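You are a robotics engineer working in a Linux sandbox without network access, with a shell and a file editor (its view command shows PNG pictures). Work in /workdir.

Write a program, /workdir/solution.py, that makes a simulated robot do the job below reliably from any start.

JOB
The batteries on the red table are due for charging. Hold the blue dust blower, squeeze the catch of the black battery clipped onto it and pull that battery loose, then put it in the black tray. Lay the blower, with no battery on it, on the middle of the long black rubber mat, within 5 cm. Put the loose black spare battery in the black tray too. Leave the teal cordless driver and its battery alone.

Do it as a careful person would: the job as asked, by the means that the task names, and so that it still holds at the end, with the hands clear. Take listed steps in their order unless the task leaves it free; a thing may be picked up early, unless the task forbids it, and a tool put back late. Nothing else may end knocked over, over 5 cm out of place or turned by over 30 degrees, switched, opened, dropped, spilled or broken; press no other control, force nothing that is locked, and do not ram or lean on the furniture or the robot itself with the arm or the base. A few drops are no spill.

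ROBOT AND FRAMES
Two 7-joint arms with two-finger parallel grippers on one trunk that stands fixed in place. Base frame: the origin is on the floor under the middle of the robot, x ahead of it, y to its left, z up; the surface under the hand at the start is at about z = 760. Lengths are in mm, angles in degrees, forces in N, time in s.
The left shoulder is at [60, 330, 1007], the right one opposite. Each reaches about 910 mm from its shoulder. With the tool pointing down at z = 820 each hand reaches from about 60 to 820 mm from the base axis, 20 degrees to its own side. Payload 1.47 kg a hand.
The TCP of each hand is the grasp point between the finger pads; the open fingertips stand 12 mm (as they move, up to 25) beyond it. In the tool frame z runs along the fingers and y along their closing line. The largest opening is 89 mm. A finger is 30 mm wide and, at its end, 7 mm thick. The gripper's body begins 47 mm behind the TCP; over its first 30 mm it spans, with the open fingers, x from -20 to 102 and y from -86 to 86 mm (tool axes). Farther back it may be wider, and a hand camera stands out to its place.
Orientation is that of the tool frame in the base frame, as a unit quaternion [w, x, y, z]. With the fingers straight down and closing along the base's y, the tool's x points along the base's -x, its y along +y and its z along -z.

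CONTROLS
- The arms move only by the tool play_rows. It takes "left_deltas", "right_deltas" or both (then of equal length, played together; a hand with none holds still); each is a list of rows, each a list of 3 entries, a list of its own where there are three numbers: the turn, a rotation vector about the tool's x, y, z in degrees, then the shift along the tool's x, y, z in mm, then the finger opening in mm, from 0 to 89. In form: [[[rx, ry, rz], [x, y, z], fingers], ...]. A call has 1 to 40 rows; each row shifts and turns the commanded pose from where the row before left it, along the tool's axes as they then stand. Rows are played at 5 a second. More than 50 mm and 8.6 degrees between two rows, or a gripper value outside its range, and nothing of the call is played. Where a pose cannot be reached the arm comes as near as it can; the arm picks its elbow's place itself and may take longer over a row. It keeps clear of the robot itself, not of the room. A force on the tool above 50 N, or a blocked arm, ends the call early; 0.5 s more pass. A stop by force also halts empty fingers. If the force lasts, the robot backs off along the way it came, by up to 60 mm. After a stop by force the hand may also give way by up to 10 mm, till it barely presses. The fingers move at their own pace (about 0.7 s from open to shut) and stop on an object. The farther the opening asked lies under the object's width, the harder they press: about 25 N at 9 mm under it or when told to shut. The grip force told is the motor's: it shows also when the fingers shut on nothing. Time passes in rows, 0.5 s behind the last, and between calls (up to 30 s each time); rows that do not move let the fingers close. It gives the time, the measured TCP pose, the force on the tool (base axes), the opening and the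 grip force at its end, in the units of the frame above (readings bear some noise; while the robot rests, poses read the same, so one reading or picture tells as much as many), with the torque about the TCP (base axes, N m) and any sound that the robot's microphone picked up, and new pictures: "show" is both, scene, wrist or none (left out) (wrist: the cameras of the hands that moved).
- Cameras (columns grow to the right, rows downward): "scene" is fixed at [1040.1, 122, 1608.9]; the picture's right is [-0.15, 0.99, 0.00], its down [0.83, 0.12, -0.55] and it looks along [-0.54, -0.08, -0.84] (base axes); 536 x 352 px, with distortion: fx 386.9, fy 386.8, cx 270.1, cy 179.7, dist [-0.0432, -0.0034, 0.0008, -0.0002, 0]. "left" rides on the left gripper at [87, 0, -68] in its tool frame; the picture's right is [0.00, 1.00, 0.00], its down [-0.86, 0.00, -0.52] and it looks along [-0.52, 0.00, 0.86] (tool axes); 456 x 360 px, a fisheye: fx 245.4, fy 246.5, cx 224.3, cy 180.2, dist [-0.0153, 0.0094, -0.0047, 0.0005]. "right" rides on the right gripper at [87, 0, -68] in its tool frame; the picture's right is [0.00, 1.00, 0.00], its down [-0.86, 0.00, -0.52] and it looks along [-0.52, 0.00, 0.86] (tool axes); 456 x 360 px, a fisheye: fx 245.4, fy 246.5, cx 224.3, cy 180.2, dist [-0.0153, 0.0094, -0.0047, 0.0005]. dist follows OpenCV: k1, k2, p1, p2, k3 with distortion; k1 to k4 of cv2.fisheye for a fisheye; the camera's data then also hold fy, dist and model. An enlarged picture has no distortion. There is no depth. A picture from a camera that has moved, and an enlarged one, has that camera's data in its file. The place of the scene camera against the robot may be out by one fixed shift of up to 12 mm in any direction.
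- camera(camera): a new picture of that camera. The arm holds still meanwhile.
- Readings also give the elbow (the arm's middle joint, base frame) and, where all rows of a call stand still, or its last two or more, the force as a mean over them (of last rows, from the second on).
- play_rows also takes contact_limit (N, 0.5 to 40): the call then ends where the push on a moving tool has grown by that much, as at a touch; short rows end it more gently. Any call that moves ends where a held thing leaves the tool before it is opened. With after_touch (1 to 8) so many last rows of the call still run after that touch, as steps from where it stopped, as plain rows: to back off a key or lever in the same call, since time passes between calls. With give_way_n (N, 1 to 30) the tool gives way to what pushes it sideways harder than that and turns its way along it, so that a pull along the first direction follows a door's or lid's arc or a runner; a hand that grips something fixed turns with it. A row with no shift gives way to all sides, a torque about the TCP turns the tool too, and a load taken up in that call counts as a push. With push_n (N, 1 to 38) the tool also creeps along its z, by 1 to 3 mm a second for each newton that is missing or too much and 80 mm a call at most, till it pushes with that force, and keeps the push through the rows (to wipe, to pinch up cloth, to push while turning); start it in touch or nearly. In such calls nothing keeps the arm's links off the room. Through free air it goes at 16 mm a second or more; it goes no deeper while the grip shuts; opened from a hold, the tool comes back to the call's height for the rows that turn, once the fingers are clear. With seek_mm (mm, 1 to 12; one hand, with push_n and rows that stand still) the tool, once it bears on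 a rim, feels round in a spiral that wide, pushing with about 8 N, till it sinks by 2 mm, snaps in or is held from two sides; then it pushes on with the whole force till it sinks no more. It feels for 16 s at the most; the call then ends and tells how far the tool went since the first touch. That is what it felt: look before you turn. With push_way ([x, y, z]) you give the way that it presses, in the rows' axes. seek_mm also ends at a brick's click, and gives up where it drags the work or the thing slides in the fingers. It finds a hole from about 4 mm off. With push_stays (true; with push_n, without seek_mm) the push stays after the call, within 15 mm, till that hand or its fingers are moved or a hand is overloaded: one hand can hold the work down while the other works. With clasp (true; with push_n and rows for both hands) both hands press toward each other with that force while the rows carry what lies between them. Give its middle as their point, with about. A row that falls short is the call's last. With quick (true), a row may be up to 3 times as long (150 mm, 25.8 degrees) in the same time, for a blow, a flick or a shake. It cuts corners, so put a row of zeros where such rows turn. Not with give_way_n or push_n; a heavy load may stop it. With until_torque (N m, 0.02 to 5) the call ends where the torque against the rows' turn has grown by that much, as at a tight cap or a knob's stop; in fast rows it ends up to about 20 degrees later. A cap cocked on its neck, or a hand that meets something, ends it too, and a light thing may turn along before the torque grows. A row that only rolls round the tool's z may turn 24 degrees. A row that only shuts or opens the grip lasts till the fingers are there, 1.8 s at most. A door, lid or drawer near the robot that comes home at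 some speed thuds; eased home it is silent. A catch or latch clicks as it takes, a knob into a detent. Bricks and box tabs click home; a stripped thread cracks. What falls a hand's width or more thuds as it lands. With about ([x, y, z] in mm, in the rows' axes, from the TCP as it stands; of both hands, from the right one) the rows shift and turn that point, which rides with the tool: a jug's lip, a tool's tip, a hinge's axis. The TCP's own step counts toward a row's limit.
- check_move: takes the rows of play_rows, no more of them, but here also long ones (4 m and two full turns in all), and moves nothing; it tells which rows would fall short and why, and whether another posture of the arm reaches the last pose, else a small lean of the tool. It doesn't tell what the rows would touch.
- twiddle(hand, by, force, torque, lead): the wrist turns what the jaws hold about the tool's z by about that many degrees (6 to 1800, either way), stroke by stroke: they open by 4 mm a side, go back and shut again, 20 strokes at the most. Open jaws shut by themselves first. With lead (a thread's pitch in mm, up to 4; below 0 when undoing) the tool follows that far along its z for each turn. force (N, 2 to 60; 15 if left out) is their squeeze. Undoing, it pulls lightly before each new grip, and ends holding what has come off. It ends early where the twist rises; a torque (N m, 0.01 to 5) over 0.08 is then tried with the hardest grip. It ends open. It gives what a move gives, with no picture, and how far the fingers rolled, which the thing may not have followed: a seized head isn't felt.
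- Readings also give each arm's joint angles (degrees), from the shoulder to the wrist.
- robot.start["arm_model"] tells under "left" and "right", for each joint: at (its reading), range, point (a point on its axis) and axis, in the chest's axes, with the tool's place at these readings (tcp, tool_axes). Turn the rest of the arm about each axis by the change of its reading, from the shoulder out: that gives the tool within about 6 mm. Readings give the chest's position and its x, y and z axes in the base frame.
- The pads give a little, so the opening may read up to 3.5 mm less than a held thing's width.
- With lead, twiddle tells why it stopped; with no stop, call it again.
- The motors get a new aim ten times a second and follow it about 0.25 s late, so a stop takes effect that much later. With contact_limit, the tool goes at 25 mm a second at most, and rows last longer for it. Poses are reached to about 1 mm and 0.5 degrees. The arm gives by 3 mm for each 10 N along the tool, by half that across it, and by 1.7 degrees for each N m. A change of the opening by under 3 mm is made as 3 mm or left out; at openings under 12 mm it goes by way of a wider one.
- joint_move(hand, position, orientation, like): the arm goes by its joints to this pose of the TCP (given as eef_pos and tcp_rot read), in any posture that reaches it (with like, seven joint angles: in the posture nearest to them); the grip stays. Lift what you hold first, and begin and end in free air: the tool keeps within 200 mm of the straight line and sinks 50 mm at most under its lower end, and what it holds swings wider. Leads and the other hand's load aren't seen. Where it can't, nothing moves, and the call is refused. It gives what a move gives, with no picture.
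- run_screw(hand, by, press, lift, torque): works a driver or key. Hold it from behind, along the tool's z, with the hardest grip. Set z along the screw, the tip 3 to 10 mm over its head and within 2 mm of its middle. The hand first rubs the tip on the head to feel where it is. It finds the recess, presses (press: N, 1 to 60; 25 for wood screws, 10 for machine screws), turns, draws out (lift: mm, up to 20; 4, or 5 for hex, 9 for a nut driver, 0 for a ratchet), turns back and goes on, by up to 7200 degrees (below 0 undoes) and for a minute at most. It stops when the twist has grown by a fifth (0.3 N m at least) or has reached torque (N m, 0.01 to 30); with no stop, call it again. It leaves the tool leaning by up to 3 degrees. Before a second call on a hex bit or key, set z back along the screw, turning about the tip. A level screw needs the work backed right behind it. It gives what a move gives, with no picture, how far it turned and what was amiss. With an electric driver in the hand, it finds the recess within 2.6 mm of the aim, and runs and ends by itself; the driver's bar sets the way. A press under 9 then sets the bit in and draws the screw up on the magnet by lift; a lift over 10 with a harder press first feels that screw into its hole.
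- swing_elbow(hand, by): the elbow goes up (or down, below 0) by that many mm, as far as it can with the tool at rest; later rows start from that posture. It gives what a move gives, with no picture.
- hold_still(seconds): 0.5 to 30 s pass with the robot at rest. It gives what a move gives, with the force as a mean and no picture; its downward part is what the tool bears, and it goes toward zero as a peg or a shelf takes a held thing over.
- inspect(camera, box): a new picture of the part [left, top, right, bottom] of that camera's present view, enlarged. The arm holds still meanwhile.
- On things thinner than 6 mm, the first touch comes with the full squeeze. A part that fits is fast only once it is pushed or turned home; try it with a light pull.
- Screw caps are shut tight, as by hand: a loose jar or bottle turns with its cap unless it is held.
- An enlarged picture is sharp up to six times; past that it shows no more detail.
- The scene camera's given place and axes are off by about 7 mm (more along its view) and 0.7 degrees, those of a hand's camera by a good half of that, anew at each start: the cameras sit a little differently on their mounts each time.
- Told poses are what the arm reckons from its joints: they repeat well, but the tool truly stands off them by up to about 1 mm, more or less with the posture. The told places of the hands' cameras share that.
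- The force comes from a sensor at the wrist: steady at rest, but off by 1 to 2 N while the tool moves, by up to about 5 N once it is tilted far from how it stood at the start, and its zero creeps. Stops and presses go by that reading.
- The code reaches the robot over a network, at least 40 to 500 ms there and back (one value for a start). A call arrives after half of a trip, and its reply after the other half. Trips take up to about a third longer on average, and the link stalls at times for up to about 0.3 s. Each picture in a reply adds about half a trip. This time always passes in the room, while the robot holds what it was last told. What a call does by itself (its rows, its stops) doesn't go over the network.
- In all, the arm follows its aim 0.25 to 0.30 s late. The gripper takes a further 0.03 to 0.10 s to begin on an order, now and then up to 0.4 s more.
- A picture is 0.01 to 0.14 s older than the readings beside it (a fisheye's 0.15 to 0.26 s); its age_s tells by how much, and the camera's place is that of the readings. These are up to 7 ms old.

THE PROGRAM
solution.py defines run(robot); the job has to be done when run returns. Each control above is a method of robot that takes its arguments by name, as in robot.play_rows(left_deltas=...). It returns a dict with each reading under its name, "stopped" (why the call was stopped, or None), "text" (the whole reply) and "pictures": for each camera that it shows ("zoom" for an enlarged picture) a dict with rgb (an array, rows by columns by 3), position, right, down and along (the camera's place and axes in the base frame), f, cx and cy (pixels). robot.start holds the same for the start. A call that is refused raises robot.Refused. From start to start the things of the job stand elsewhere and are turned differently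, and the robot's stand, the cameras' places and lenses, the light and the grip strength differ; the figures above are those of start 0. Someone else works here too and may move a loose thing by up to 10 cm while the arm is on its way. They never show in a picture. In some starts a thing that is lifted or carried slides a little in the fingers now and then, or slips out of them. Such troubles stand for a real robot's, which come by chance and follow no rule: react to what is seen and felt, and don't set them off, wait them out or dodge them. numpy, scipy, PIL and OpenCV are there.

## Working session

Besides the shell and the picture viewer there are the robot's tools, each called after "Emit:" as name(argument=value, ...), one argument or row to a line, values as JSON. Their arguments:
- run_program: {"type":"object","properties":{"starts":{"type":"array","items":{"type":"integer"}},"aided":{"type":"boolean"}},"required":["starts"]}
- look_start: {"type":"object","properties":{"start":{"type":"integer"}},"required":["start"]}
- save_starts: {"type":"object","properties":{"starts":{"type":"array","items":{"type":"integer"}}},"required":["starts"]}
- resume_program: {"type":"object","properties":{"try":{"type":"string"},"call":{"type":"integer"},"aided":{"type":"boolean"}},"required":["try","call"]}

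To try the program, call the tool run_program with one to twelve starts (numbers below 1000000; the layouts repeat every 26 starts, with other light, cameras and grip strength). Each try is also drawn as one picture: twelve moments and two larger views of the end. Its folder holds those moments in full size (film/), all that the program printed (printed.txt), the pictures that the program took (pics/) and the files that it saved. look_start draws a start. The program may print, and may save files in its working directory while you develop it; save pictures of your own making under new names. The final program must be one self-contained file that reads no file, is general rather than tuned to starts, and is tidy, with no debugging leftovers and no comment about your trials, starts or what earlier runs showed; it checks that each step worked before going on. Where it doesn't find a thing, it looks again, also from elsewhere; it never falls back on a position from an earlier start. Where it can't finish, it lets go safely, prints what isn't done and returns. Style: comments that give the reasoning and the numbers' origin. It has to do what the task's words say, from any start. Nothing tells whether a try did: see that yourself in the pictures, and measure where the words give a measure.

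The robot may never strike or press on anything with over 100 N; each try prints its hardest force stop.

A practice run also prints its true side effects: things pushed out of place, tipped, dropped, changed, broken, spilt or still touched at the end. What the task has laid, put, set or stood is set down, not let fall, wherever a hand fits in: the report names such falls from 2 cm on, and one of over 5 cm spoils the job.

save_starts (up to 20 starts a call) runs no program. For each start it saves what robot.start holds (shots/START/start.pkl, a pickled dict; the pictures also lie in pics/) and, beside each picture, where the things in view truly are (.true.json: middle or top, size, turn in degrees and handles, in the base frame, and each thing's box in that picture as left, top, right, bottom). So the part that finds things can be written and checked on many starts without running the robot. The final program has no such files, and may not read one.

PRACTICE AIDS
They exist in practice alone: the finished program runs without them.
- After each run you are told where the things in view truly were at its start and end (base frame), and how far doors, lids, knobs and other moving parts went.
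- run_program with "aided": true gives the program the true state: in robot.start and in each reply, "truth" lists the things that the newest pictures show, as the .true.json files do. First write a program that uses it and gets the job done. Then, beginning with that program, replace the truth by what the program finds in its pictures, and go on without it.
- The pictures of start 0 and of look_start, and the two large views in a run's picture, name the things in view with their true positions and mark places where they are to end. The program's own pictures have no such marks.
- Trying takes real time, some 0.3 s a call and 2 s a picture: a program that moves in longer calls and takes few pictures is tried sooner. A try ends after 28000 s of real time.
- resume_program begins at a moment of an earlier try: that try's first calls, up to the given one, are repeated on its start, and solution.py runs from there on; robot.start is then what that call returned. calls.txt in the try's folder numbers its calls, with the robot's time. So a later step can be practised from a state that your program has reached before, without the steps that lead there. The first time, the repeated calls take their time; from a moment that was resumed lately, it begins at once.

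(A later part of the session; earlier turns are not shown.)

View /workdir/dev/sheet12.png

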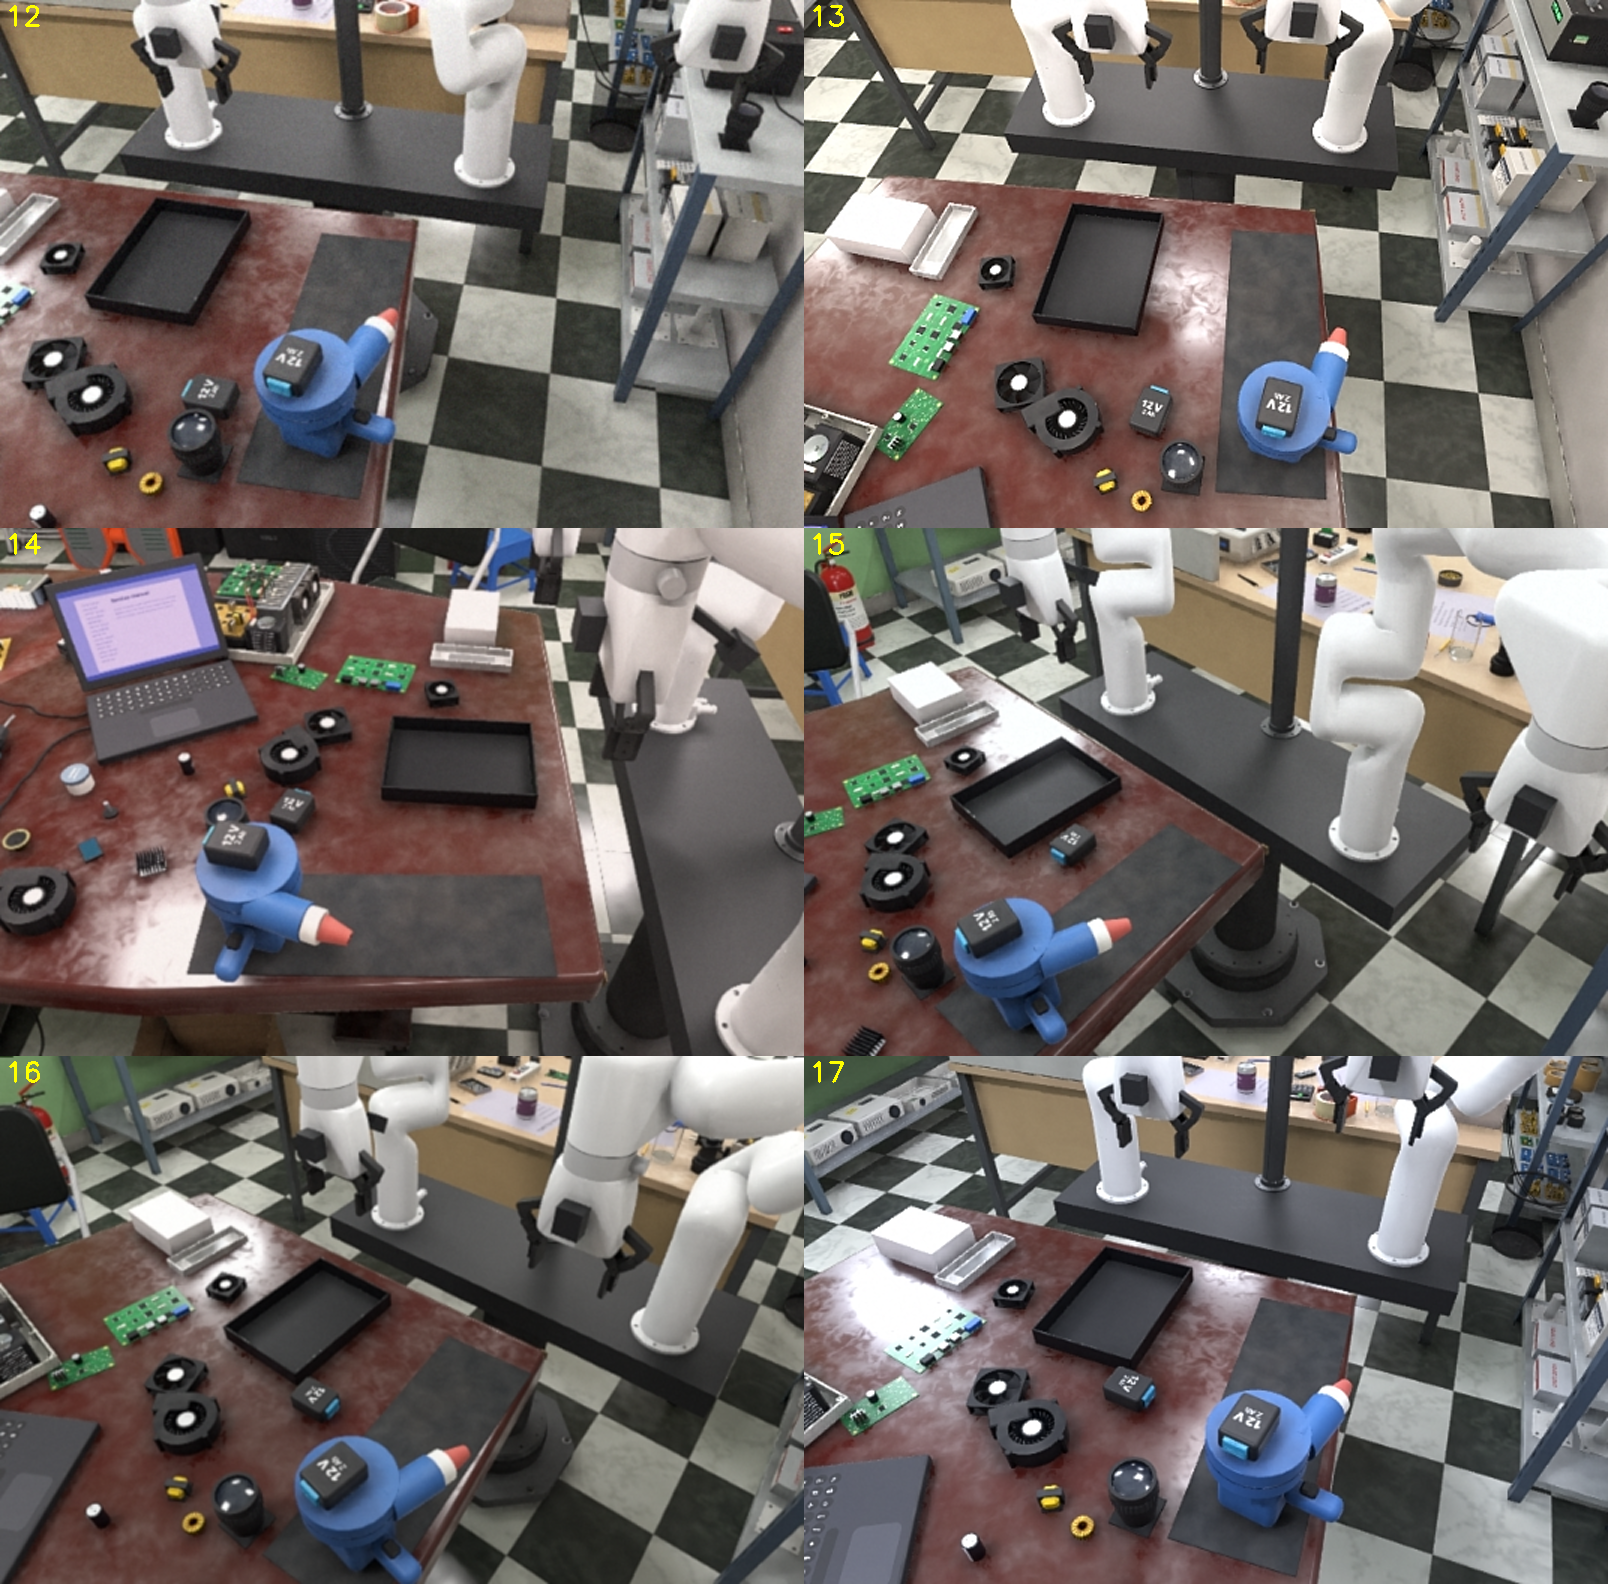

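View /workdir/dev/sheet18.png

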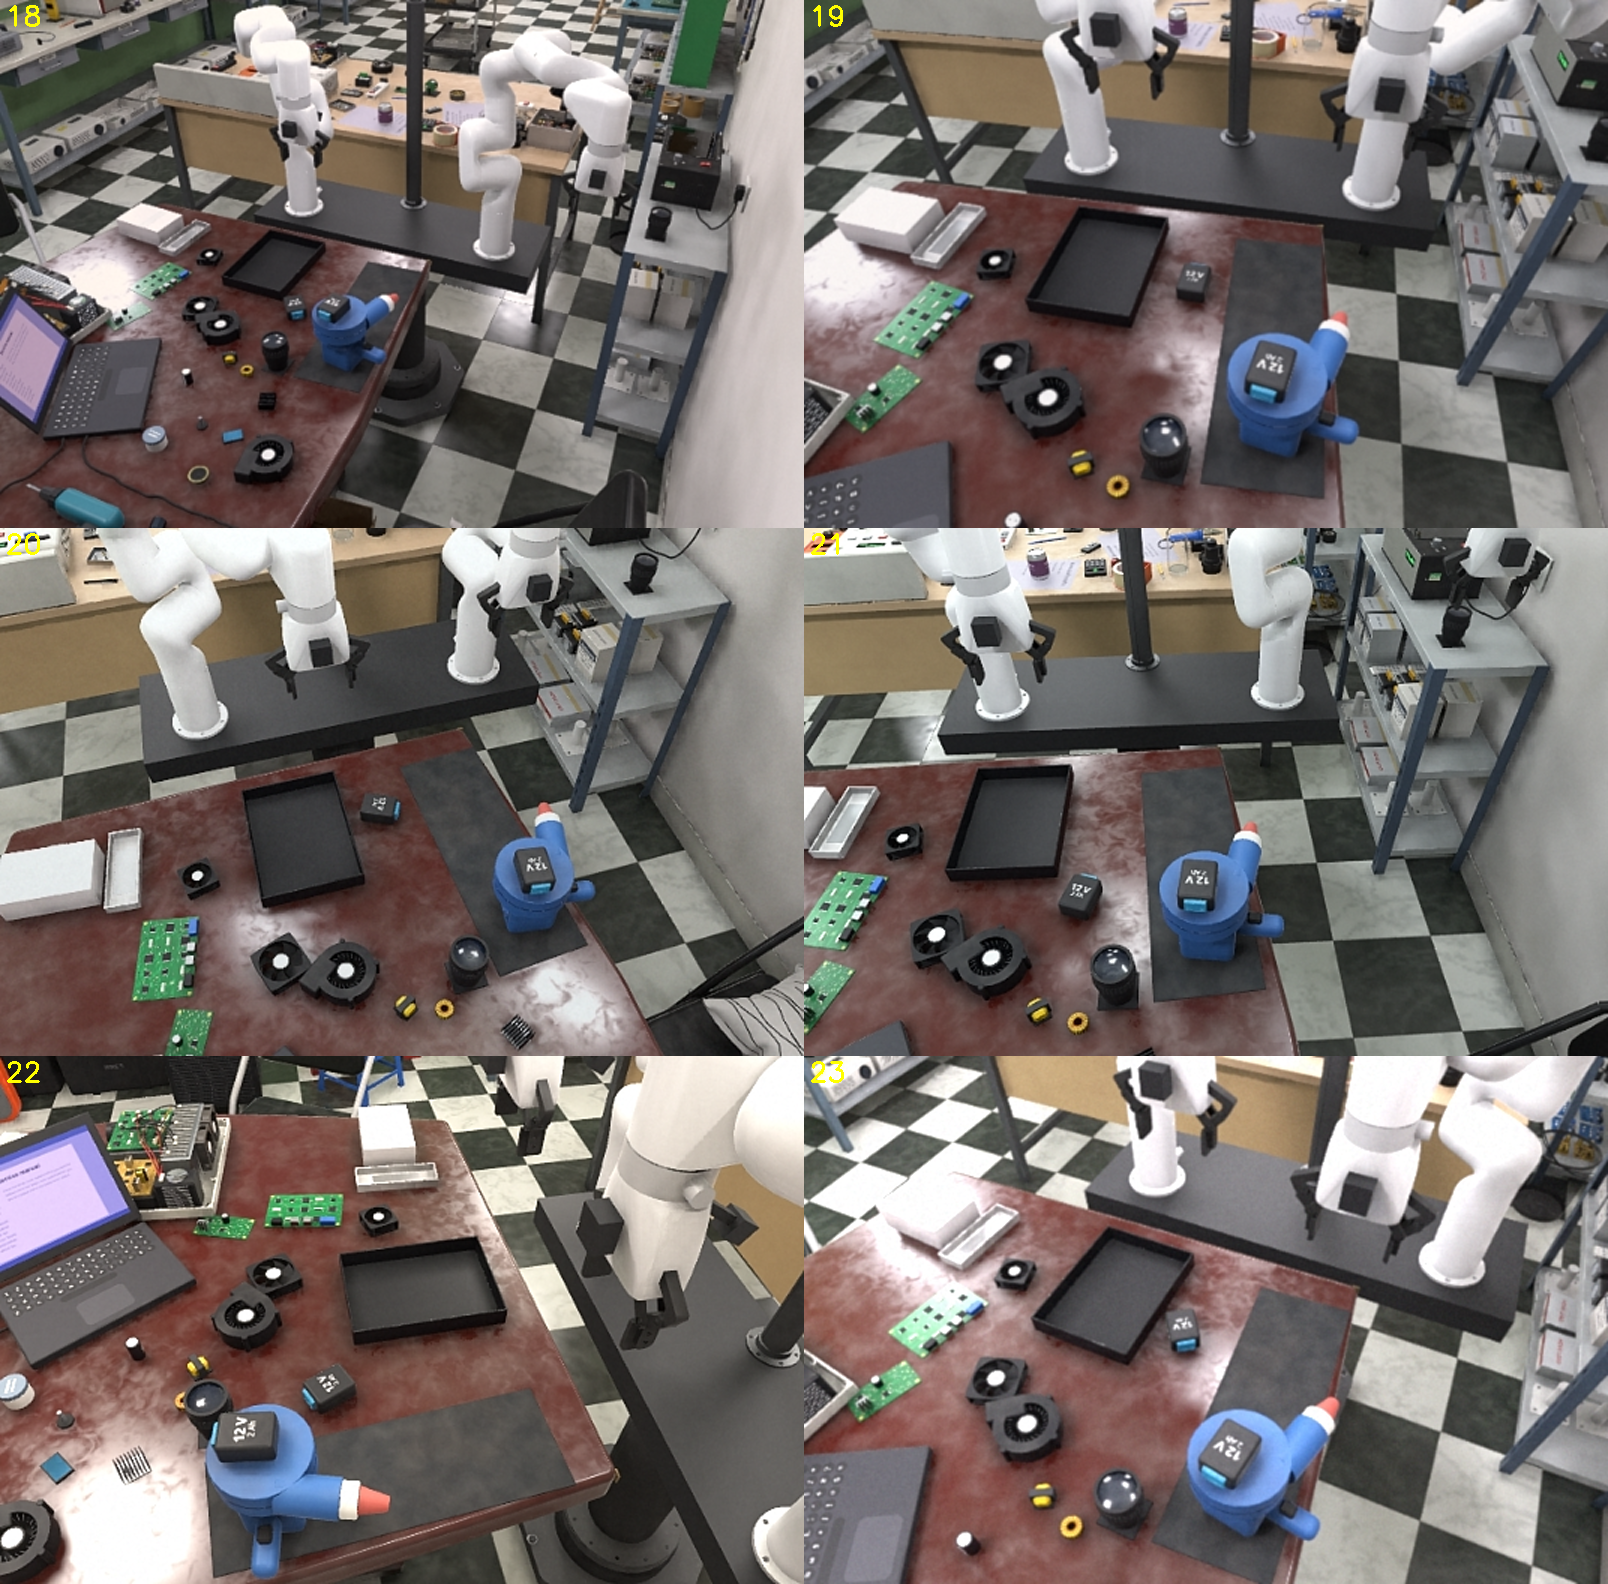

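```bash
cd /workdir; cat > solution.py <<'E'
import numpy as np
def run(robot):
    T={t['name']:t for t in robot.start['truth']} if isinstance(robot.start['truth'],list) else robot.start['truth']
    print(robot.start['truth'])
    p=robot.start['pictures']['scene']
    c=np.array(T['dust blower']['centre'])+[10,0,10]-np.array(p['position'])
    z=c@p['along']; u=p['cx']+p['f']*(c@p['right'])/z; v=p['cy']+p['f']*(c@p['down'])/z
    r=150*p['f']/z
    box=[int(max(0,u-r)),int(max(0,v-r)),int(min(535,u+r)),int(min(351,v+r))]
    o=robot.inspect(camera='scene',box=box)
    print(o['text']); print({k:(v if k!='rgb' else v.shape) for k,v in o['pictures']['zoom'].items()})
E
```

```text
(no output)
```

Emit:
run_program(
  starts=[4,14,22,9],
  aided=true,
)

```text
start 4: the program ran to its end; ended at 0 s after 1 calls; force stops 0; side effects: none; picture: runs/003_start4/film.png
truly, at the start (base frame, mm): dust blower middle [650.0, 214.0, 836.0], turned -98.0 degrees; blower battery pack middle [700.0, 171.0, 926.0], turned -98.0 degrees; ticket tray top [420.0, -170.0, 763.0], turned -90.0 degrees; rubber bench mat middle [535.0, 165.0, 761.0], turned -86.0 degrees; spare battery pack middle [624.0, -24.0, 777.0], turned 71.0 degrees; ticket tray middle [420.0, -170.0, 777.0], turned -90.0 degrees; spare battery pack release catch middle [589.0, -12.0, 778.0], turned to -0.0 degrees (shut 0.0, open 14.0)
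truly, at the end (base frame, mm): dust blower middle [650.0, 214.0, 836.0], turned -98.0 degrees; blower battery pack middle [700.0, 171.0, 926.0], turned -98.0 degrees; ticket tray top [420.0, -170.0, 763.0], turned -90.0 degrees; rubber bench mat middle [535.0, 165.0, 761.0], turned -86.0 degrees; spare battery pack middle [624.0, -24.0, 777.0], turned 71.0 degrees; ticket tray middle [420.0, -170.0, 777.0], turned -90.0 degrees; spare battery pack release catch middle [589.0, -12.0, 778.0], turned to -0.0 degrees (shut 0.0, open 14.0)
truly, parts that move: spare battery pack release catch turns from 0 (shut) to 14 (open) degrees: -0 at the start, -0 to -0 on the way, -0 at the end
[{'name': 'dust blower', 'centre': [650.0, 214.0, 836.0], 'size': [184.0, 216.0, 147.0], 'yaw': -98.0, 'tilt': 0, 'foot_top_z': [763.0, 910.0]}, {'name': 'blower battery pack', 'centre': [700.0, 171.0, 926.0], 'size': [52.0, 68.0, 34.0], 'yaw': -98.0, 'tilt': 0, 'foot_top_z': [909.0, 943.0]}, {'name': 'ticket tray', 'top': [420.0, -170.0, 763.0], 'size': [180.0, 250.0], 'yaw': -90.0}, {'name': 'rubber bench mat', 'centre': [535.0, 165.0, 761.0], 'size': [170.0, 500.0, 3.0], 'yaw': -86.0, 'tilt': 0, 'foot_top_z': [760.0, 763.0]}, {'name': 'spare battery pack', 'centre': [624.0, -24.0, 777.0], 'size': [52.0, 68.0, 34.0], 'yaw': 71.0, 'tilt': 0, 'foot_top_z': [760.0, 794.0]}, {'name': 'ticket tray', 'centre': [420.0, -170.0, 777.0], 'size': [190.0, 260.0, 35.0], 'yaw': -90.0, 'tilt': 0, 'foot_top_z': [760.0, 795.0]}, {'name': 'spare battery pack release catch', 'centre': [589.0, -12.0, 778.0], 'handles': [[587.0, -12.0, 773.0]], 'moves': 'turns', 'axis': [-0.32, -0.95, 0.0], 'pivot': [591.0, -13.0, 787.0], 'now': -0.0, 'shut_open': [0.0, 14.0]}]
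2.24 times; it has an f, cx and cy of its own
{'position': array([1291.3,  354.1, 1416. ]), 'right': array([-0.1527,  0.9883,  0.    ]), 'down': array([ 0.5459,  0.0843, -0.8336]), 'along': array([-0.8238, -0.1273, -0.5524]), 'f': 990.3, 'cx': 317.7, 'cy': 37.5, 'age_s': 0.035, 'rgb': (351, 536, 3)}

start 14: the program ran to its end; ended at 1 s after 1 calls; force stops 0; side effects: none; picture: runs/003_start14/film.png
truly, at the start (base frame, mm): dust blower middle [700.0, 264.0, 836.0], turned -98.0 degrees; blower battery pack middle [750.0, 221.0, 926.0], turned -98.0 degrees; ticket tray top [470.0, -120.0, 763.0], turned -90.0 degrees; rubber bench mat middle [585.0, 215.0, 761.0], turned -86.0 degrees; spare battery pack middle [740.0, 25.0, 777.0], turned 163.0 degrees; ticket tray middle [470.0, -120.0, 777.0], turned -90.0 degrees; axial fan middle [510.0, -320.0, 771.0], turned -75.0 degrees
truly, at the end (base frame, mm): dust blower middle [700.0, 264.0, 836.0], turned -98.0 degrees; blower battery pack middle [750.0, 221.0, 926.0], turned -98.0 degrees; ticket tray top [470.0, -120.0, 763.0], turned -90.0 degrees; rubber bench mat middle [585.0, 215.0, 761.0], turned -86.0 degrees; spare battery pack middle [740.0, 25.0, 777.0], turned 163.0 degrees; ticket tray middle [470.0, -120.0, 777.0], turned -90.0 degrees; axial fan middle [510.0, -320.0, 771.0], turned -75.0 degrees
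[{'name': 'dust blower', 'centre': [700.0, 264.0, 836.0], 'size': [184.0, 216.0, 147.0], 'yaw': -98.0, 'tilt': 0, 'foot_top_z': [763.0, 910.0]}, {'name': 'blower battery pack', 'centre': [750.0, 221.0, 926.0], 'size': [52.0, 68.0, 34.0], 'yaw': -98.0, 'tilt': 0, 'foot_top_z': [909.0, 943.0]}, {'name': 'ticket tray', 'top': [470.0, -120.0, 763.0], 'size': [180.0, 250.0], 'yaw': -90.0}, {'name': 'rubber bench mat', 'centre': [585.0, 215.0, 761.0], 'size': [170.0, 500.0, 3.0], 'yaw': -86.0, 'tilt': 0, 'foot_top_z': [760.0, 763.0]}, {'name': 'spare battery pack', 'centre': [740.0, 25.0, 777.0], 'size': [52.0, 68.0, 34.0], 'yaw': 163.0, 'tilt': 0, 'foot_top_z': [760.0, 794.0]}, {'name': 'ticket tray', 'centre': [470.0, -120.0, 777.0], 'size': [190.0, 260.0, 35.0], 'yaw': -90.0, 'tilt': 0, 'foot_top_z': [760.0, 795.0]}, {'name': 'axial fan', 'centre': [510.0, -320.0, 771.0], 'size': [60.0, 60.0, 22.0], 'yaw': -75.0, 'tilt': 0, 'foot_top_z': [760.0, 782.0]}]
2.21 times; it has an f, cx and cy of its own
{'position': array([ 502.4,  699.3, 1523.6]), 'right': array([-0.9962, -0.0868,  0.    ]), 'down': array([-0.0625,  0.718 , -0.6933]), 'along': array([ 0.0602, -0.6906, -0.7207]), 'f': 924.8, 'cx': 465.7, 'cy': 8.4, 'age_s': 0.102, 'rgb': (351, 536, 3)}

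start 22: the program ran to its end; ended at 0 s after 1 calls; force stops 0; side effects: none; picture: runs/003_start22/film.png
truly, at the start (base frame, mm): dust blower middle [700.0, 164.0, 836.0], turned -98.0 degrees; blower battery pack middle [750.0, 121.0, 926.0], turned -98.0 degrees; ticket tray top [470.0, -220.0, 763.0], turned -90.0 degrees; rubber bench mat middle [585.0, 115.0, 761.0], turned -86.0 degrees; spare battery pack middle [649.0, -35.0, 777.0], turned -65.0 degrees; ticket tray middle [470.0, -220.0, 777.0], turned -90.0 degrees
truly, at the end (base frame, mm): dust blower middle [700.0, 164.0, 836.0], turned -98.0 degrees; blower battery pack middle [750.0, 121.0, 926.0], turned -98.0 degrees; ticket tray top [470.0, -220.0, 763.0], turned -90.0 degrees; rubber bench mat middle [585.0, 115.0, 761.0], turned -86.0 degrees; spare battery pack middle [649.0, -35.0, 777.0], turned -65.0 degrees; ticket tray middle [470.0, -220.0, 777.0], turned -90.0 degrees
[{'name': 'dust blower', 'centre': [700.0, 164.0, 836.0], 'size': [184.0, 216.0, 147.0], 'yaw': -98.0, 'tilt': 0, 'foot_top_z': [763.0, 910.0]}, {'name': 'blower battery pack', 'centre': [750.0, 121.0, 926.0], 'size': [52.0, 68.0, 34.0], 'yaw': -98.0, 'tilt': 0, 'foot_top_z': [909.0, 943.0]}, {'name': 'ticket tray', 'top': [470.0, -220.0, 763.0], 'size': [180.0, 250.0], 'yaw': -90.0}, {'name': 'rubber bench mat', 'centre': [585.0, 115.0, 761.0], 'size': [170.0, 500.0, 3.0], 'yaw': -86.0, 'tilt': 0, 'foot_top_z': [760.0, 763.0]}, {'name': 'spare battery pack', 'centre': [649.0, -35.0, 777.0], 'size': [52.0, 68.0, 34.0], 'yaw': -65.0, 'tilt': 0, 'foot_top_z': [760.0, 794.0]}, {'name': 'ticket tray', 'centre': [470.0, -220.0, 777.0], 'size': [190.0, 260.0, 35.0], 'yaw': -90.0, 'tilt':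 0, 'foot_top_z': [760.0, 795.0]}]
2.40 times; it has an f, cx and cy of its own
{'position': array([ 638.5,  530.8, 1558. ]), 'right': array([-0.9832,  0.1825,  0.    ]), 'down': array([ 0.1382,  0.7445, -0.6532]), 'along': array([-0.1192, -0.6422, -0.7572]), 'f': 1000.5, 'cx': 450.6, 'cy': -65.7, 'age_s': 0.108, 'rgb': (351, 536, 3)}

start 9: the program ran to its end; ended at 0 s after 1 calls; force stops 0; side effects: none; picture: runs/003_start9/film.png
truly, at the start (base frame, mm): dust blower middle [650.0, 214.0, 836.0], turned -98.0 degrees; blower battery pack middle [700.0, 171.0, 926.0], turned -98.0 degrees; ticket tray top [420.0, -170.0, 763.0], turned -90.0 degrees; rubber bench mat middle [535.0, 165.0, 761.0], turned -86.0 degrees; spare battery pack middle [540.0, -15.0, 777.0], turned 119.0 degrees; ticket tray middle [420.0, -170.0, 777.0], turned -90.0 degrees; spare battery pack release catch middle [508.0, -33.0, 778.0], turned to -0.0 degrees (shut 0.0, open 14.0); blower battery pack release catch middle [737.0, 166.0, 927.0], turned to -0.0 degrees (shut 0.0, open 14.0)
truly, at the end (base frame, mm): dust blower middle [650.0, 214.0, 836.0], turned -98.0 degrees; blower battery pack middle [700.0, 171.0, 926.0], turned -98.0 degrees; ticket tray top [420.0, -170.0, 763.0], turned -90.0 degrees; rubber bench mat middle [535.0, 165.0, 761.0], turned -86.0 degrees; spare battery pack middle [540.0, -15.0, 777.0], turned 119.0 degrees; ticket tray middle [420.0, -170.0, 777.0], turned -90.0 degrees; spare battery pack release catch middle [508.0, -33.0, 778.0], turned to -0.0 degrees (shut 0.0, open 14.0); blower battery pack release catch middle [737.0, 166.0, 927.0], turned to -0.0 degrees (shut 0.0, open 14.0)
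truly, parts that move: spare battery pack release catch turns from 0 (shut) to 14 (open) degrees: -0 at the start, -0 to -0 on the way, -0 at the end; blower battery pack release catch turns from 0 (shut) to 14 (open) degrees: -0 at the start, -0 to -0 on the way, -0 at the end
[{'name': 'dust blower', 'centre': [650.0, 214.0, 836.0], 'size': [184.0, 216.0, 147.0], 'yaw': -98.0, 'tilt': 0, 'foot_top_z': [763.0, 910.0]}, {'name': 'blower battery pack', 'centre': [700.0, 171.0, 926.0], 'size': [52.0, 68.0, 34.0], 'yaw': -98.0, 'tilt': 0, 'foot_top_z': [909.0, 943.0]}, {'name': 'ticket tray', 'top': [420.0, -170.0, 763.0], 'size': [180.0, 250.0], 'yaw': -90.0}, {'name': 'rubber bench mat', 'centre': [535.0, 165.0, 761.0], 'size': [170.0, 500.0, 3.0], 'yaw': -86.0, 'tilt': 0, 'foot_top_z': [760.0, 763.0]}, {'name': 'spare battery pack', 'centre': [540.0, -15.0, 777.0], 'size': [52.0, 68.0, 34.0], 'yaw': 119.0, 'tilt': 0, 'foot_top_z': [760.0, 794.0]}, {'name': 'ticket tray', 'centre': [420.0, -170.0, 777.0], 'size': [190.0, 260.0, 35.0], 'yaw': -90.0, 'tilt': 0, 'foot_top_z': [760.0, 795.0]}, {'name': 'spare battery pack release catch', 'centre': [508.0, -33.0, 778.0], 'handles': [[506.0, -34.0, 773.0]], 'moves': 'turns', 'axis': [0.48, -0.88, 0.0], 'pivot': [510.0, -32.0, 787.0], 'now': -0.0, 'shut_open': [0.0, 14.0]}, {'name': 'blower battery pack release catch', 'centre': [737.0, 166.0, 927.0], 'handles': [[739.0, 166.0, 922.0]], 'moves': 'turns', 'axis': [0.14, 0.99, 0.0], 'pivot': [734.0, 167.0, 936.0], 'now': -0.0, 'shut_open': [0.0, 14.0]}]
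2.80 times; it has an f, cx and cy of its own
{'position': array([ 806.4, -318.5, 1642. ]), 'right': array([0.6912, 0.7227, 0.    ]), 'down': array([ 0.5965, -0.5705, -0.5645]), 'along': array([-0.4079,  0.3901, -0.8254]), 'f': 1069.3, 'cx': -62.4, 'cy': 109.5, 'age_s': 0.1, 'rgb': (351, 536, 3)}
```

```bash
cd /workdir; ls -R runs/003_start4; cat > dev/mont.py <<'E'
import sys,cv2,numpy as np
# usage: mont.py out cols scale files...
out,cols,sc=sys.argv[1],int(sys.argv[2]),float(sys.argv[3])
ims=[]
for f in sys.argv[4:]:
    im=cv2.resize(cv2.imread(f),None,fx=sc,fy=sc,interpolation=cv2.INTER_CUBIC if sc>1 else cv2.INTER_AREA)
    cv2.putText(im,f.replace('runs/','').replace('pics/','')[-34:],(3,14),0,0.45,(0,255,255),1); ims.append(im)
h=max(i.shape[0] for i in ims); w=max(i.shape[1] for i in ims)
rows=(len(ims)+cols-1)//cols
M=np.zeros((rows*h,cols*w,3),np.uint8)
for k,i in enumerate(ims): M[k//cols*h:k//cols*h+i.shape[0],k%cols*w:k%cols*w+i.shape[1]]=i
cv2.imwrite(out,M)
E
python3 dev/mont.py dev/m.png 2 1.5 runs/003*/pics/*zoom*.png
```

```text
runs/003_start4:
calls.txt
film
film.png
pics
printed.txt
solution.py

runs/003_start4/film:
00_0s.png
01_0s.png
02_0s.png
03_0s.png
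04_0s.png
05_0s.png
06_0s.png
07_0s.png
08_0s.png
09_0s.png
10_0s.png
11_0s.png

runs/003_start4/pics:
000_left.json
000_left.png
000_right.json
000_right.png
000_scene.json
000_scene.png
001_zoom.json
001_zoom.png
```

View /workdir/dev/m.png

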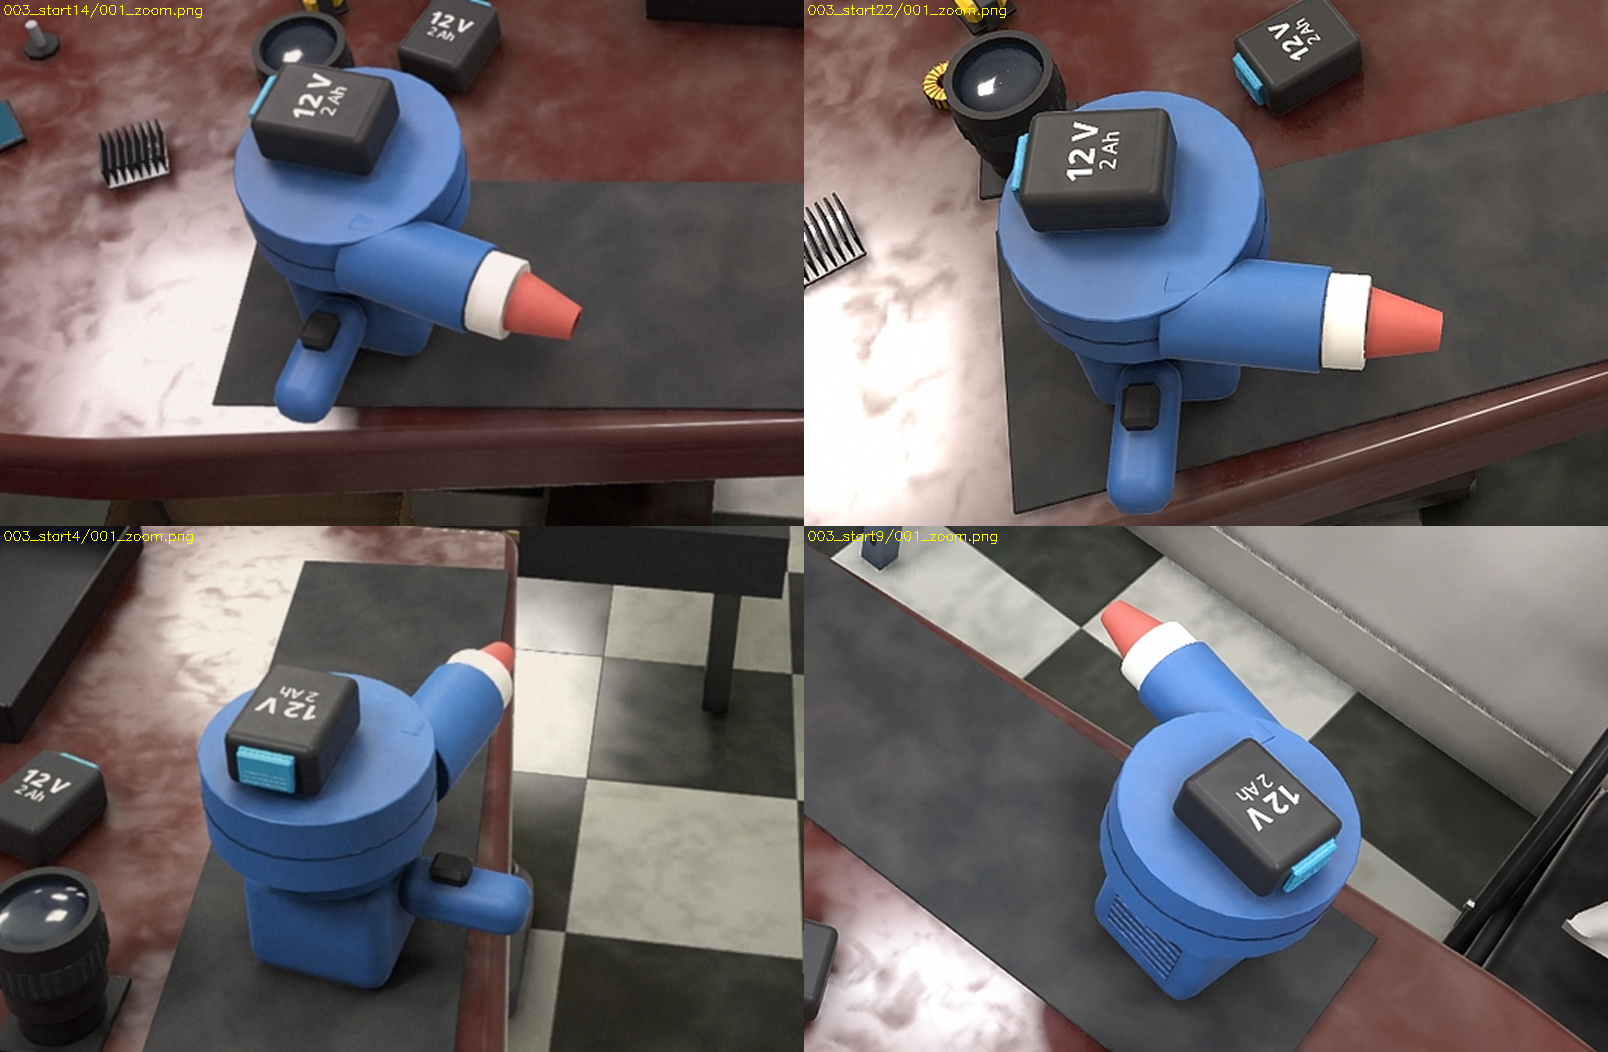

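```bash
cd /workdir; cat > dev/lib0.py <<'E'
import numpy as np, cv2, math
from scipy.spatial.transform import Rotation as Rot
def unit(v):
    v=np.asarray(v,float); return v/np.linalg.norm(v)
def frame(z,x):
    z=unit(z); x=np.asarray(x,float); x=unit(x-z*(x@z)); return np.column_stack([x,np.cross(z,x),z])
def quat(R):
    q=Rot.from_matrix(R).as_quat(); return [float(q[3]),*map(float,q[:3])]
def rz(a): return Rot.from_euler('z',a,degrees=True).as_matrix()
CAM=np.array([87.,0,-68]); CAMZ=unit([-0.5182,0,0.8553]); CAMD=unit([-0.8553,0,-0.5182])
def cam_pose(pos,target,down):
    """tool pose with the camera at pos looking at target, picture's down toward `down`"""
    a=unit(np.array(target,float)-pos); d=np.asarray(down,float); d=unit(d-a*(d@a)); r=np.cross(d,a)
    Rc=np.column_stack([r,d,a]); Tc=np.column_stack([[0,1,0],CAMD,CAMZ])
    R=Rc@Tc.T
    return np.array(pos,float)-R@CAM,R
class Bot:
    def __init__(s,robot):
        s.r=robot; s.o=robot.start; s.grip={h:89. for h in('left','right')}
        s.T={}; s.take(robot.start)
        for h in s.grip:
            if s.o[h+'_grasp_force']>5: s.grip[h]=0.
            else: s.grip[h]=min(89.,s.o[h+'_finger_gap']+.3)
    def take(s,o):
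        if 'left_eef_pos' in o: s.o=o
        for t in o.get('truth') or []:
            if 'centre' in t: s.T[t['name']]=t
        return o
    def pose(s,h):
        q=s.o[h+'_tcp_rot']; return np.array(s.o[h+'_eef_pos'],float),Rot.from_quat([*q[1:],q[0]]).as_matrix()
    def rows(s,h,way,g,step=40,turn=7):
        p0,R0=s.pose(h); rows=[]
        for p1,R1 in way:
            p1=np.asarray(p1,float); rv=Rot.from_matrix(R0.T@R1).as_rotvec()
            n=max(1,math.ceil(np.linalg.norm(p1-p0)/step),math.ceil(np.degrees(np.linalg.norm(rv))/turn))
            for i in range(n):
                Ri=R0@Rot.from_rotvec(rv*i/n).as_matrix()
                rows.append([np.degrees(rv/n).tolist(),(Ri.T@(p1-p0)/n).tolist(),float(g)])
            p0,R0=p1,R1
        return rows
    def go(s,h,p,R=None,g=None,step=40,turn=7,tag='',**kw):
        if g is not None: s.grip[h]=g
        if R is None: R=s.pose(h)[1]
        rows=s.rows(h,[(p,R)],s.grip[h],step,turn)
        for i in range(0,len(rows),40):
            o=s.take(s.r.play_rows(**{h+'_deltas':rows[i:i+40]},**kw))
            if o['stopped']: break
        s.log(h,tag,p,R); return o
    def fingers(s,h,g,n=1,**kw):
        s.grip[h]=g
        o=s.take(s.r.play_rows(**{h+'_deltas':[[[0,0,0],[0,0,0],g]]*n},**kw)); s.log(h,'grip'); return o
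    def log(s,h,tag,p=None,R=None):
        o=s.o; P,Q=s.pose(h)
        e='' if p is None else f'err {np.round(P-p,1)} {np.degrees(Rot.from_matrix(Q.T@R).magnitude()):.1f}deg'
        print(f"{tag} {h} t={o['clock']} {P} {e} F={o[h+'_ft_force']} T={o[h+'_torque']} gap={o[h+'_finger_gap']} gf={o[h+'_grasp_force']} stop={o['stopped']}")
E
cat > dev/e1.py <<'E'
def run(robot):
    b=Bot(robot)
    c=np.array(b.T['blower battery pack']['centre']); A=rz(-8)
    def view(off,tgt,down,box):
        p,R=cam_pose(c+A@off,c+A@tgt,A@down)
        print(robot.check_move(left_deltas=b.rows('left',[(p,R)],89,400,90))['text'])
        o=b.go('left',p,R); print(o['left_joint angles'])
        o=robot.camera(camera='left'); print(o.keys(),o['text'])
        robot.inspect(camera='left',box=box)
    box=[114,50,334,224]
    view(np.array([-60,40,330.]),np.array([10,40,0.]),[1,0,0],box)
    view(np.array([-300,30,130.]),np.array([0,30,-130.]),[0,0,-1],box)
    p,R=b.pose('left'); b.go('left',p+[0,100,100])
    view(np.array([-100,300,200.]),np.array([0,30,-130.]),[0,0,-1],box)
    view(np.array([-30,380,30.]),np.array([0,0,-150.]),[0,0,-1],box)
    print(b.o['text'])
E
cat dev/lib0.py dev/e1.py > solution.py
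```

```text
(no output)
```

Emit:
run_program(
  starts=[1],
  aided=true,
)

```text
start 1: the program ran to its end; ended at 18 s after 17 calls; force stops 0; side effects: none; picture: runs/004_start1/film.png
truly, at the start (base frame, mm): dust blower middle [650.0, 214.0, 836.0], turned -98.0 degrees; blower battery pack middle [700.0, 171.0, 926.0], turned -98.0 degrees; ticket tray top [420.0, -170.0, 763.0], turned -90.0 degrees; rubber bench mat middle [535.0, 165.0, 761.0], turned -86.0 degrees; spare battery pack middle [596.0, -20.0, 777.0], turned -84.0 degrees; ticket tray middle [420.0, -170.0, 777.0], turned -90.0 degrees; spare battery pack release catch middle [633.0, -16.0, 778.0], turned to -0.0 degrees (shut 0.0, open 14.0)
truly, at the end (base frame, mm): dust blower middle [650.0, 214.0, 836.0], turned -98.0 degrees; blower battery pack middle [700.0, 171.0, 926.0], turned -98.0 degrees; ticket tray top [420.0, -170.0, 763.0], turned -90.0 degrees; rubber bench mat middle [535.0, 165.0, 761.0], turned -86.0 degrees; spare battery pack middle [596.0, -20.0, 777.0], turned -84.0 degrees; dust blower trigger middle [700.0, 254.0, 836.0], slid to -0.0 (shut 0.0, open 5.0); blower battery pack release catch middle [737.0, 166.0, 927.0], turned to -0.0 degrees (shut 0.0, open 14.0); ticket tray middle [420.0, -170.0, 777.0], turned -90.0 degrees; spare battery pack release catch middle [633.0, -16.0, 778.0], turned to -0.0 degrees (shut 0.0, open 14.0); projection lens middle [770.0, 45.0, 802.0], turned -90.0 degrees
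truly, parts that move: spare battery pack release catch turns from 0 (shut) to 14 (open) degrees: -0 at the start, -0 to -0 on the way, -0 at the end; blower battery pack release catch turns from 0 (shut) to 14 (open) degrees: -0 at the start, -0 to -0 on the way, -0 at the end; dust blower trigger slides from 0 (shut) to 5 (open) mm: -0 at the start, -0 to -0 on the way, -0 at the end
y 136.0 mm and 7.0 degrees; no clear posture reaches the last pose from here)
 left t=2.8 [ 569.6  212.8 1161.5] err [-135.7    2.2   -1.6] 7.4deg F=[-0.1, 0.0, -0.1] T=[0.01, 0.0, 0.01] gap=88.8 gf=0.0 stop=None
[15.5, 40.6, -12.1, 22.9, 9.6, 129.2, -174.6]
dict_keys(['stopped', 'text', 'taken', 'truth', 'pictures']) taken
left hand would fall short: row 2 (row 2: the arm would meet the robot's body; short by 7.0 mm and 5.0 degrees; another posture of the arm reaches the last pose)
 left t=9.8 [461.4 233.5 965.8] err [ 2.5 -1.7  7. ] 5.4deg F=[0.2, 0.2, -0.2] T=[-0.02, -0.05, -0.06] gap=88.8 gf=0.1 stop=None
[-33.4, -50.8, 62.8, 168.9, 175.5, 38.9, -135.7]
dict_keys(['stopped', 'text', 'taken', 'truth', 'pictures']) taken
 left t=12.0 [ 461.3  333.4 1065.6] err [-0.1 -0.1 -0.2] 0.3deg F=[0.0, 0.1, -0.1] T=[-0.01, -0.03, -0.04] gap=88.8 gf=0.0 stop=None
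every row is in reach
 left t=15.0 [ 650.7  443.9 1023.5] err [-0.2 -0.6  1. ] 0.5deg F=[-0.1, -0.1, 0.6] T=[0.05, -0.01, 0.02] gap=88.8 gf=0.1 stop=None
[-40.5, 41.0, 10.8, 72.8, 59.3, 98.2, -117.6]
dict_keys(['stopped', 'text', 'taken', 'truth', 'pictures']) taken
left hand would fall short: row 1 (row 1: the arm is stretched; short by 80.0 mm and 14.0 degrees; no clear posture reaches the last pose from here; it does with the tool turned by [0.0, 3.0, 30.0] degrees about the base axes)
 left t=17.2 [685.2 459.9 947.5] err [-33.3 -15.1  71. ] 14.0deg F=[0.2, 0.2, -0.1] T=[-0.01, 0.01, -0.03] gap=88.8 gf=0.1 stop=None
[-37.3, 81.6, 16.8, 22.4, 60.3, 114.3, -106.4]
dict_keys(['stopped', 'text', 'taken', 'truth', 'pictures']) taken
clock: 17.2
left_eef_pos: [685.2, 459.9, 947.5]
left_tcp_rot: [0.46, 0.547, -0.501, 0.488]
left_ft_force: [0.2, 0.2, -0.1]
left_torque: [-0.01, 0.01, -0.03]
left_finger_gap: 88.8
left_grasp_force: 0.1
left_joint angles: [-37.3, 81.6, 16.8, 22.4, 60.3, 114.3, -106.4]
left_elbow: [306.0, 498.1, 1000.1]
left hand out of reach, approached as far as the arm can: row 3 (row 3: the arm is stretched; short by 15.0 mm and 3.0 degrees)
right_eef_pos: [380.9, -90.5, 1132.0]
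right_tcp_rot: [0.001, 0.0, 1.0, -0.001]
right_ft_force: [0.1, -0.3, 0.1]
right_torque: [0.03, 0.01, 0.0]
right_finger_gap: 88.8
right_grasp_force: 0.2
right_joint angles: [41.6, -13.9, -4.0, 104.3, -1.1, 89.5, -142.2]
right_elbow: [48.1, -345.9, 1304.1]
left joints allow a turn about the tool's z of: [70.0, -280.0]
chest position: [-0.1, 0.1, 1007.0]
chest axes: [[1.0, 0.0001, 0.0], [-0.0001, 1.0, 0.0], [0.0, 0.0, 1.0]]
```

```bash
cd /workdir; cat runs/004_start1/calls.txt | cut -c1-200; ls runs/004_start1/pics; python3 dev/mont.py dev/m.png 4 1 runs/004_start1/pics/0{0[1-9],1?}*.png
```

```text
1 0.1 s check_move
2 2.8 s play_rows
3 3.0 s camera
4 3.3 s inspect
5 3.6 s check_move
6 9.8 s play_rows
7 10.0 s camera
8 10.3 s inspect
9 12.0 s play_rows
10 12.3 s check_move
11 15.0 s play_rows
12 15.2 s camera
13 15.5 s inspect
14 15.8 s check_move
15 17.2 s play_rows
16 17.4 s camera
17 17.8 s inspect
000_left.json
000_left.png
000_right.json
000_right.png
000_scene.json
000_scene.png
003_left.json
003_left.png
004_zoom.json
004_zoom.png
008_left.json
008_left.png
009_zoom.json
009_zoom.png
014_left.json
014_left.png
015_zoom.json
015_zoom.png
018_left.json
018_left.png
019_zoom.json
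019_zoom.png
```

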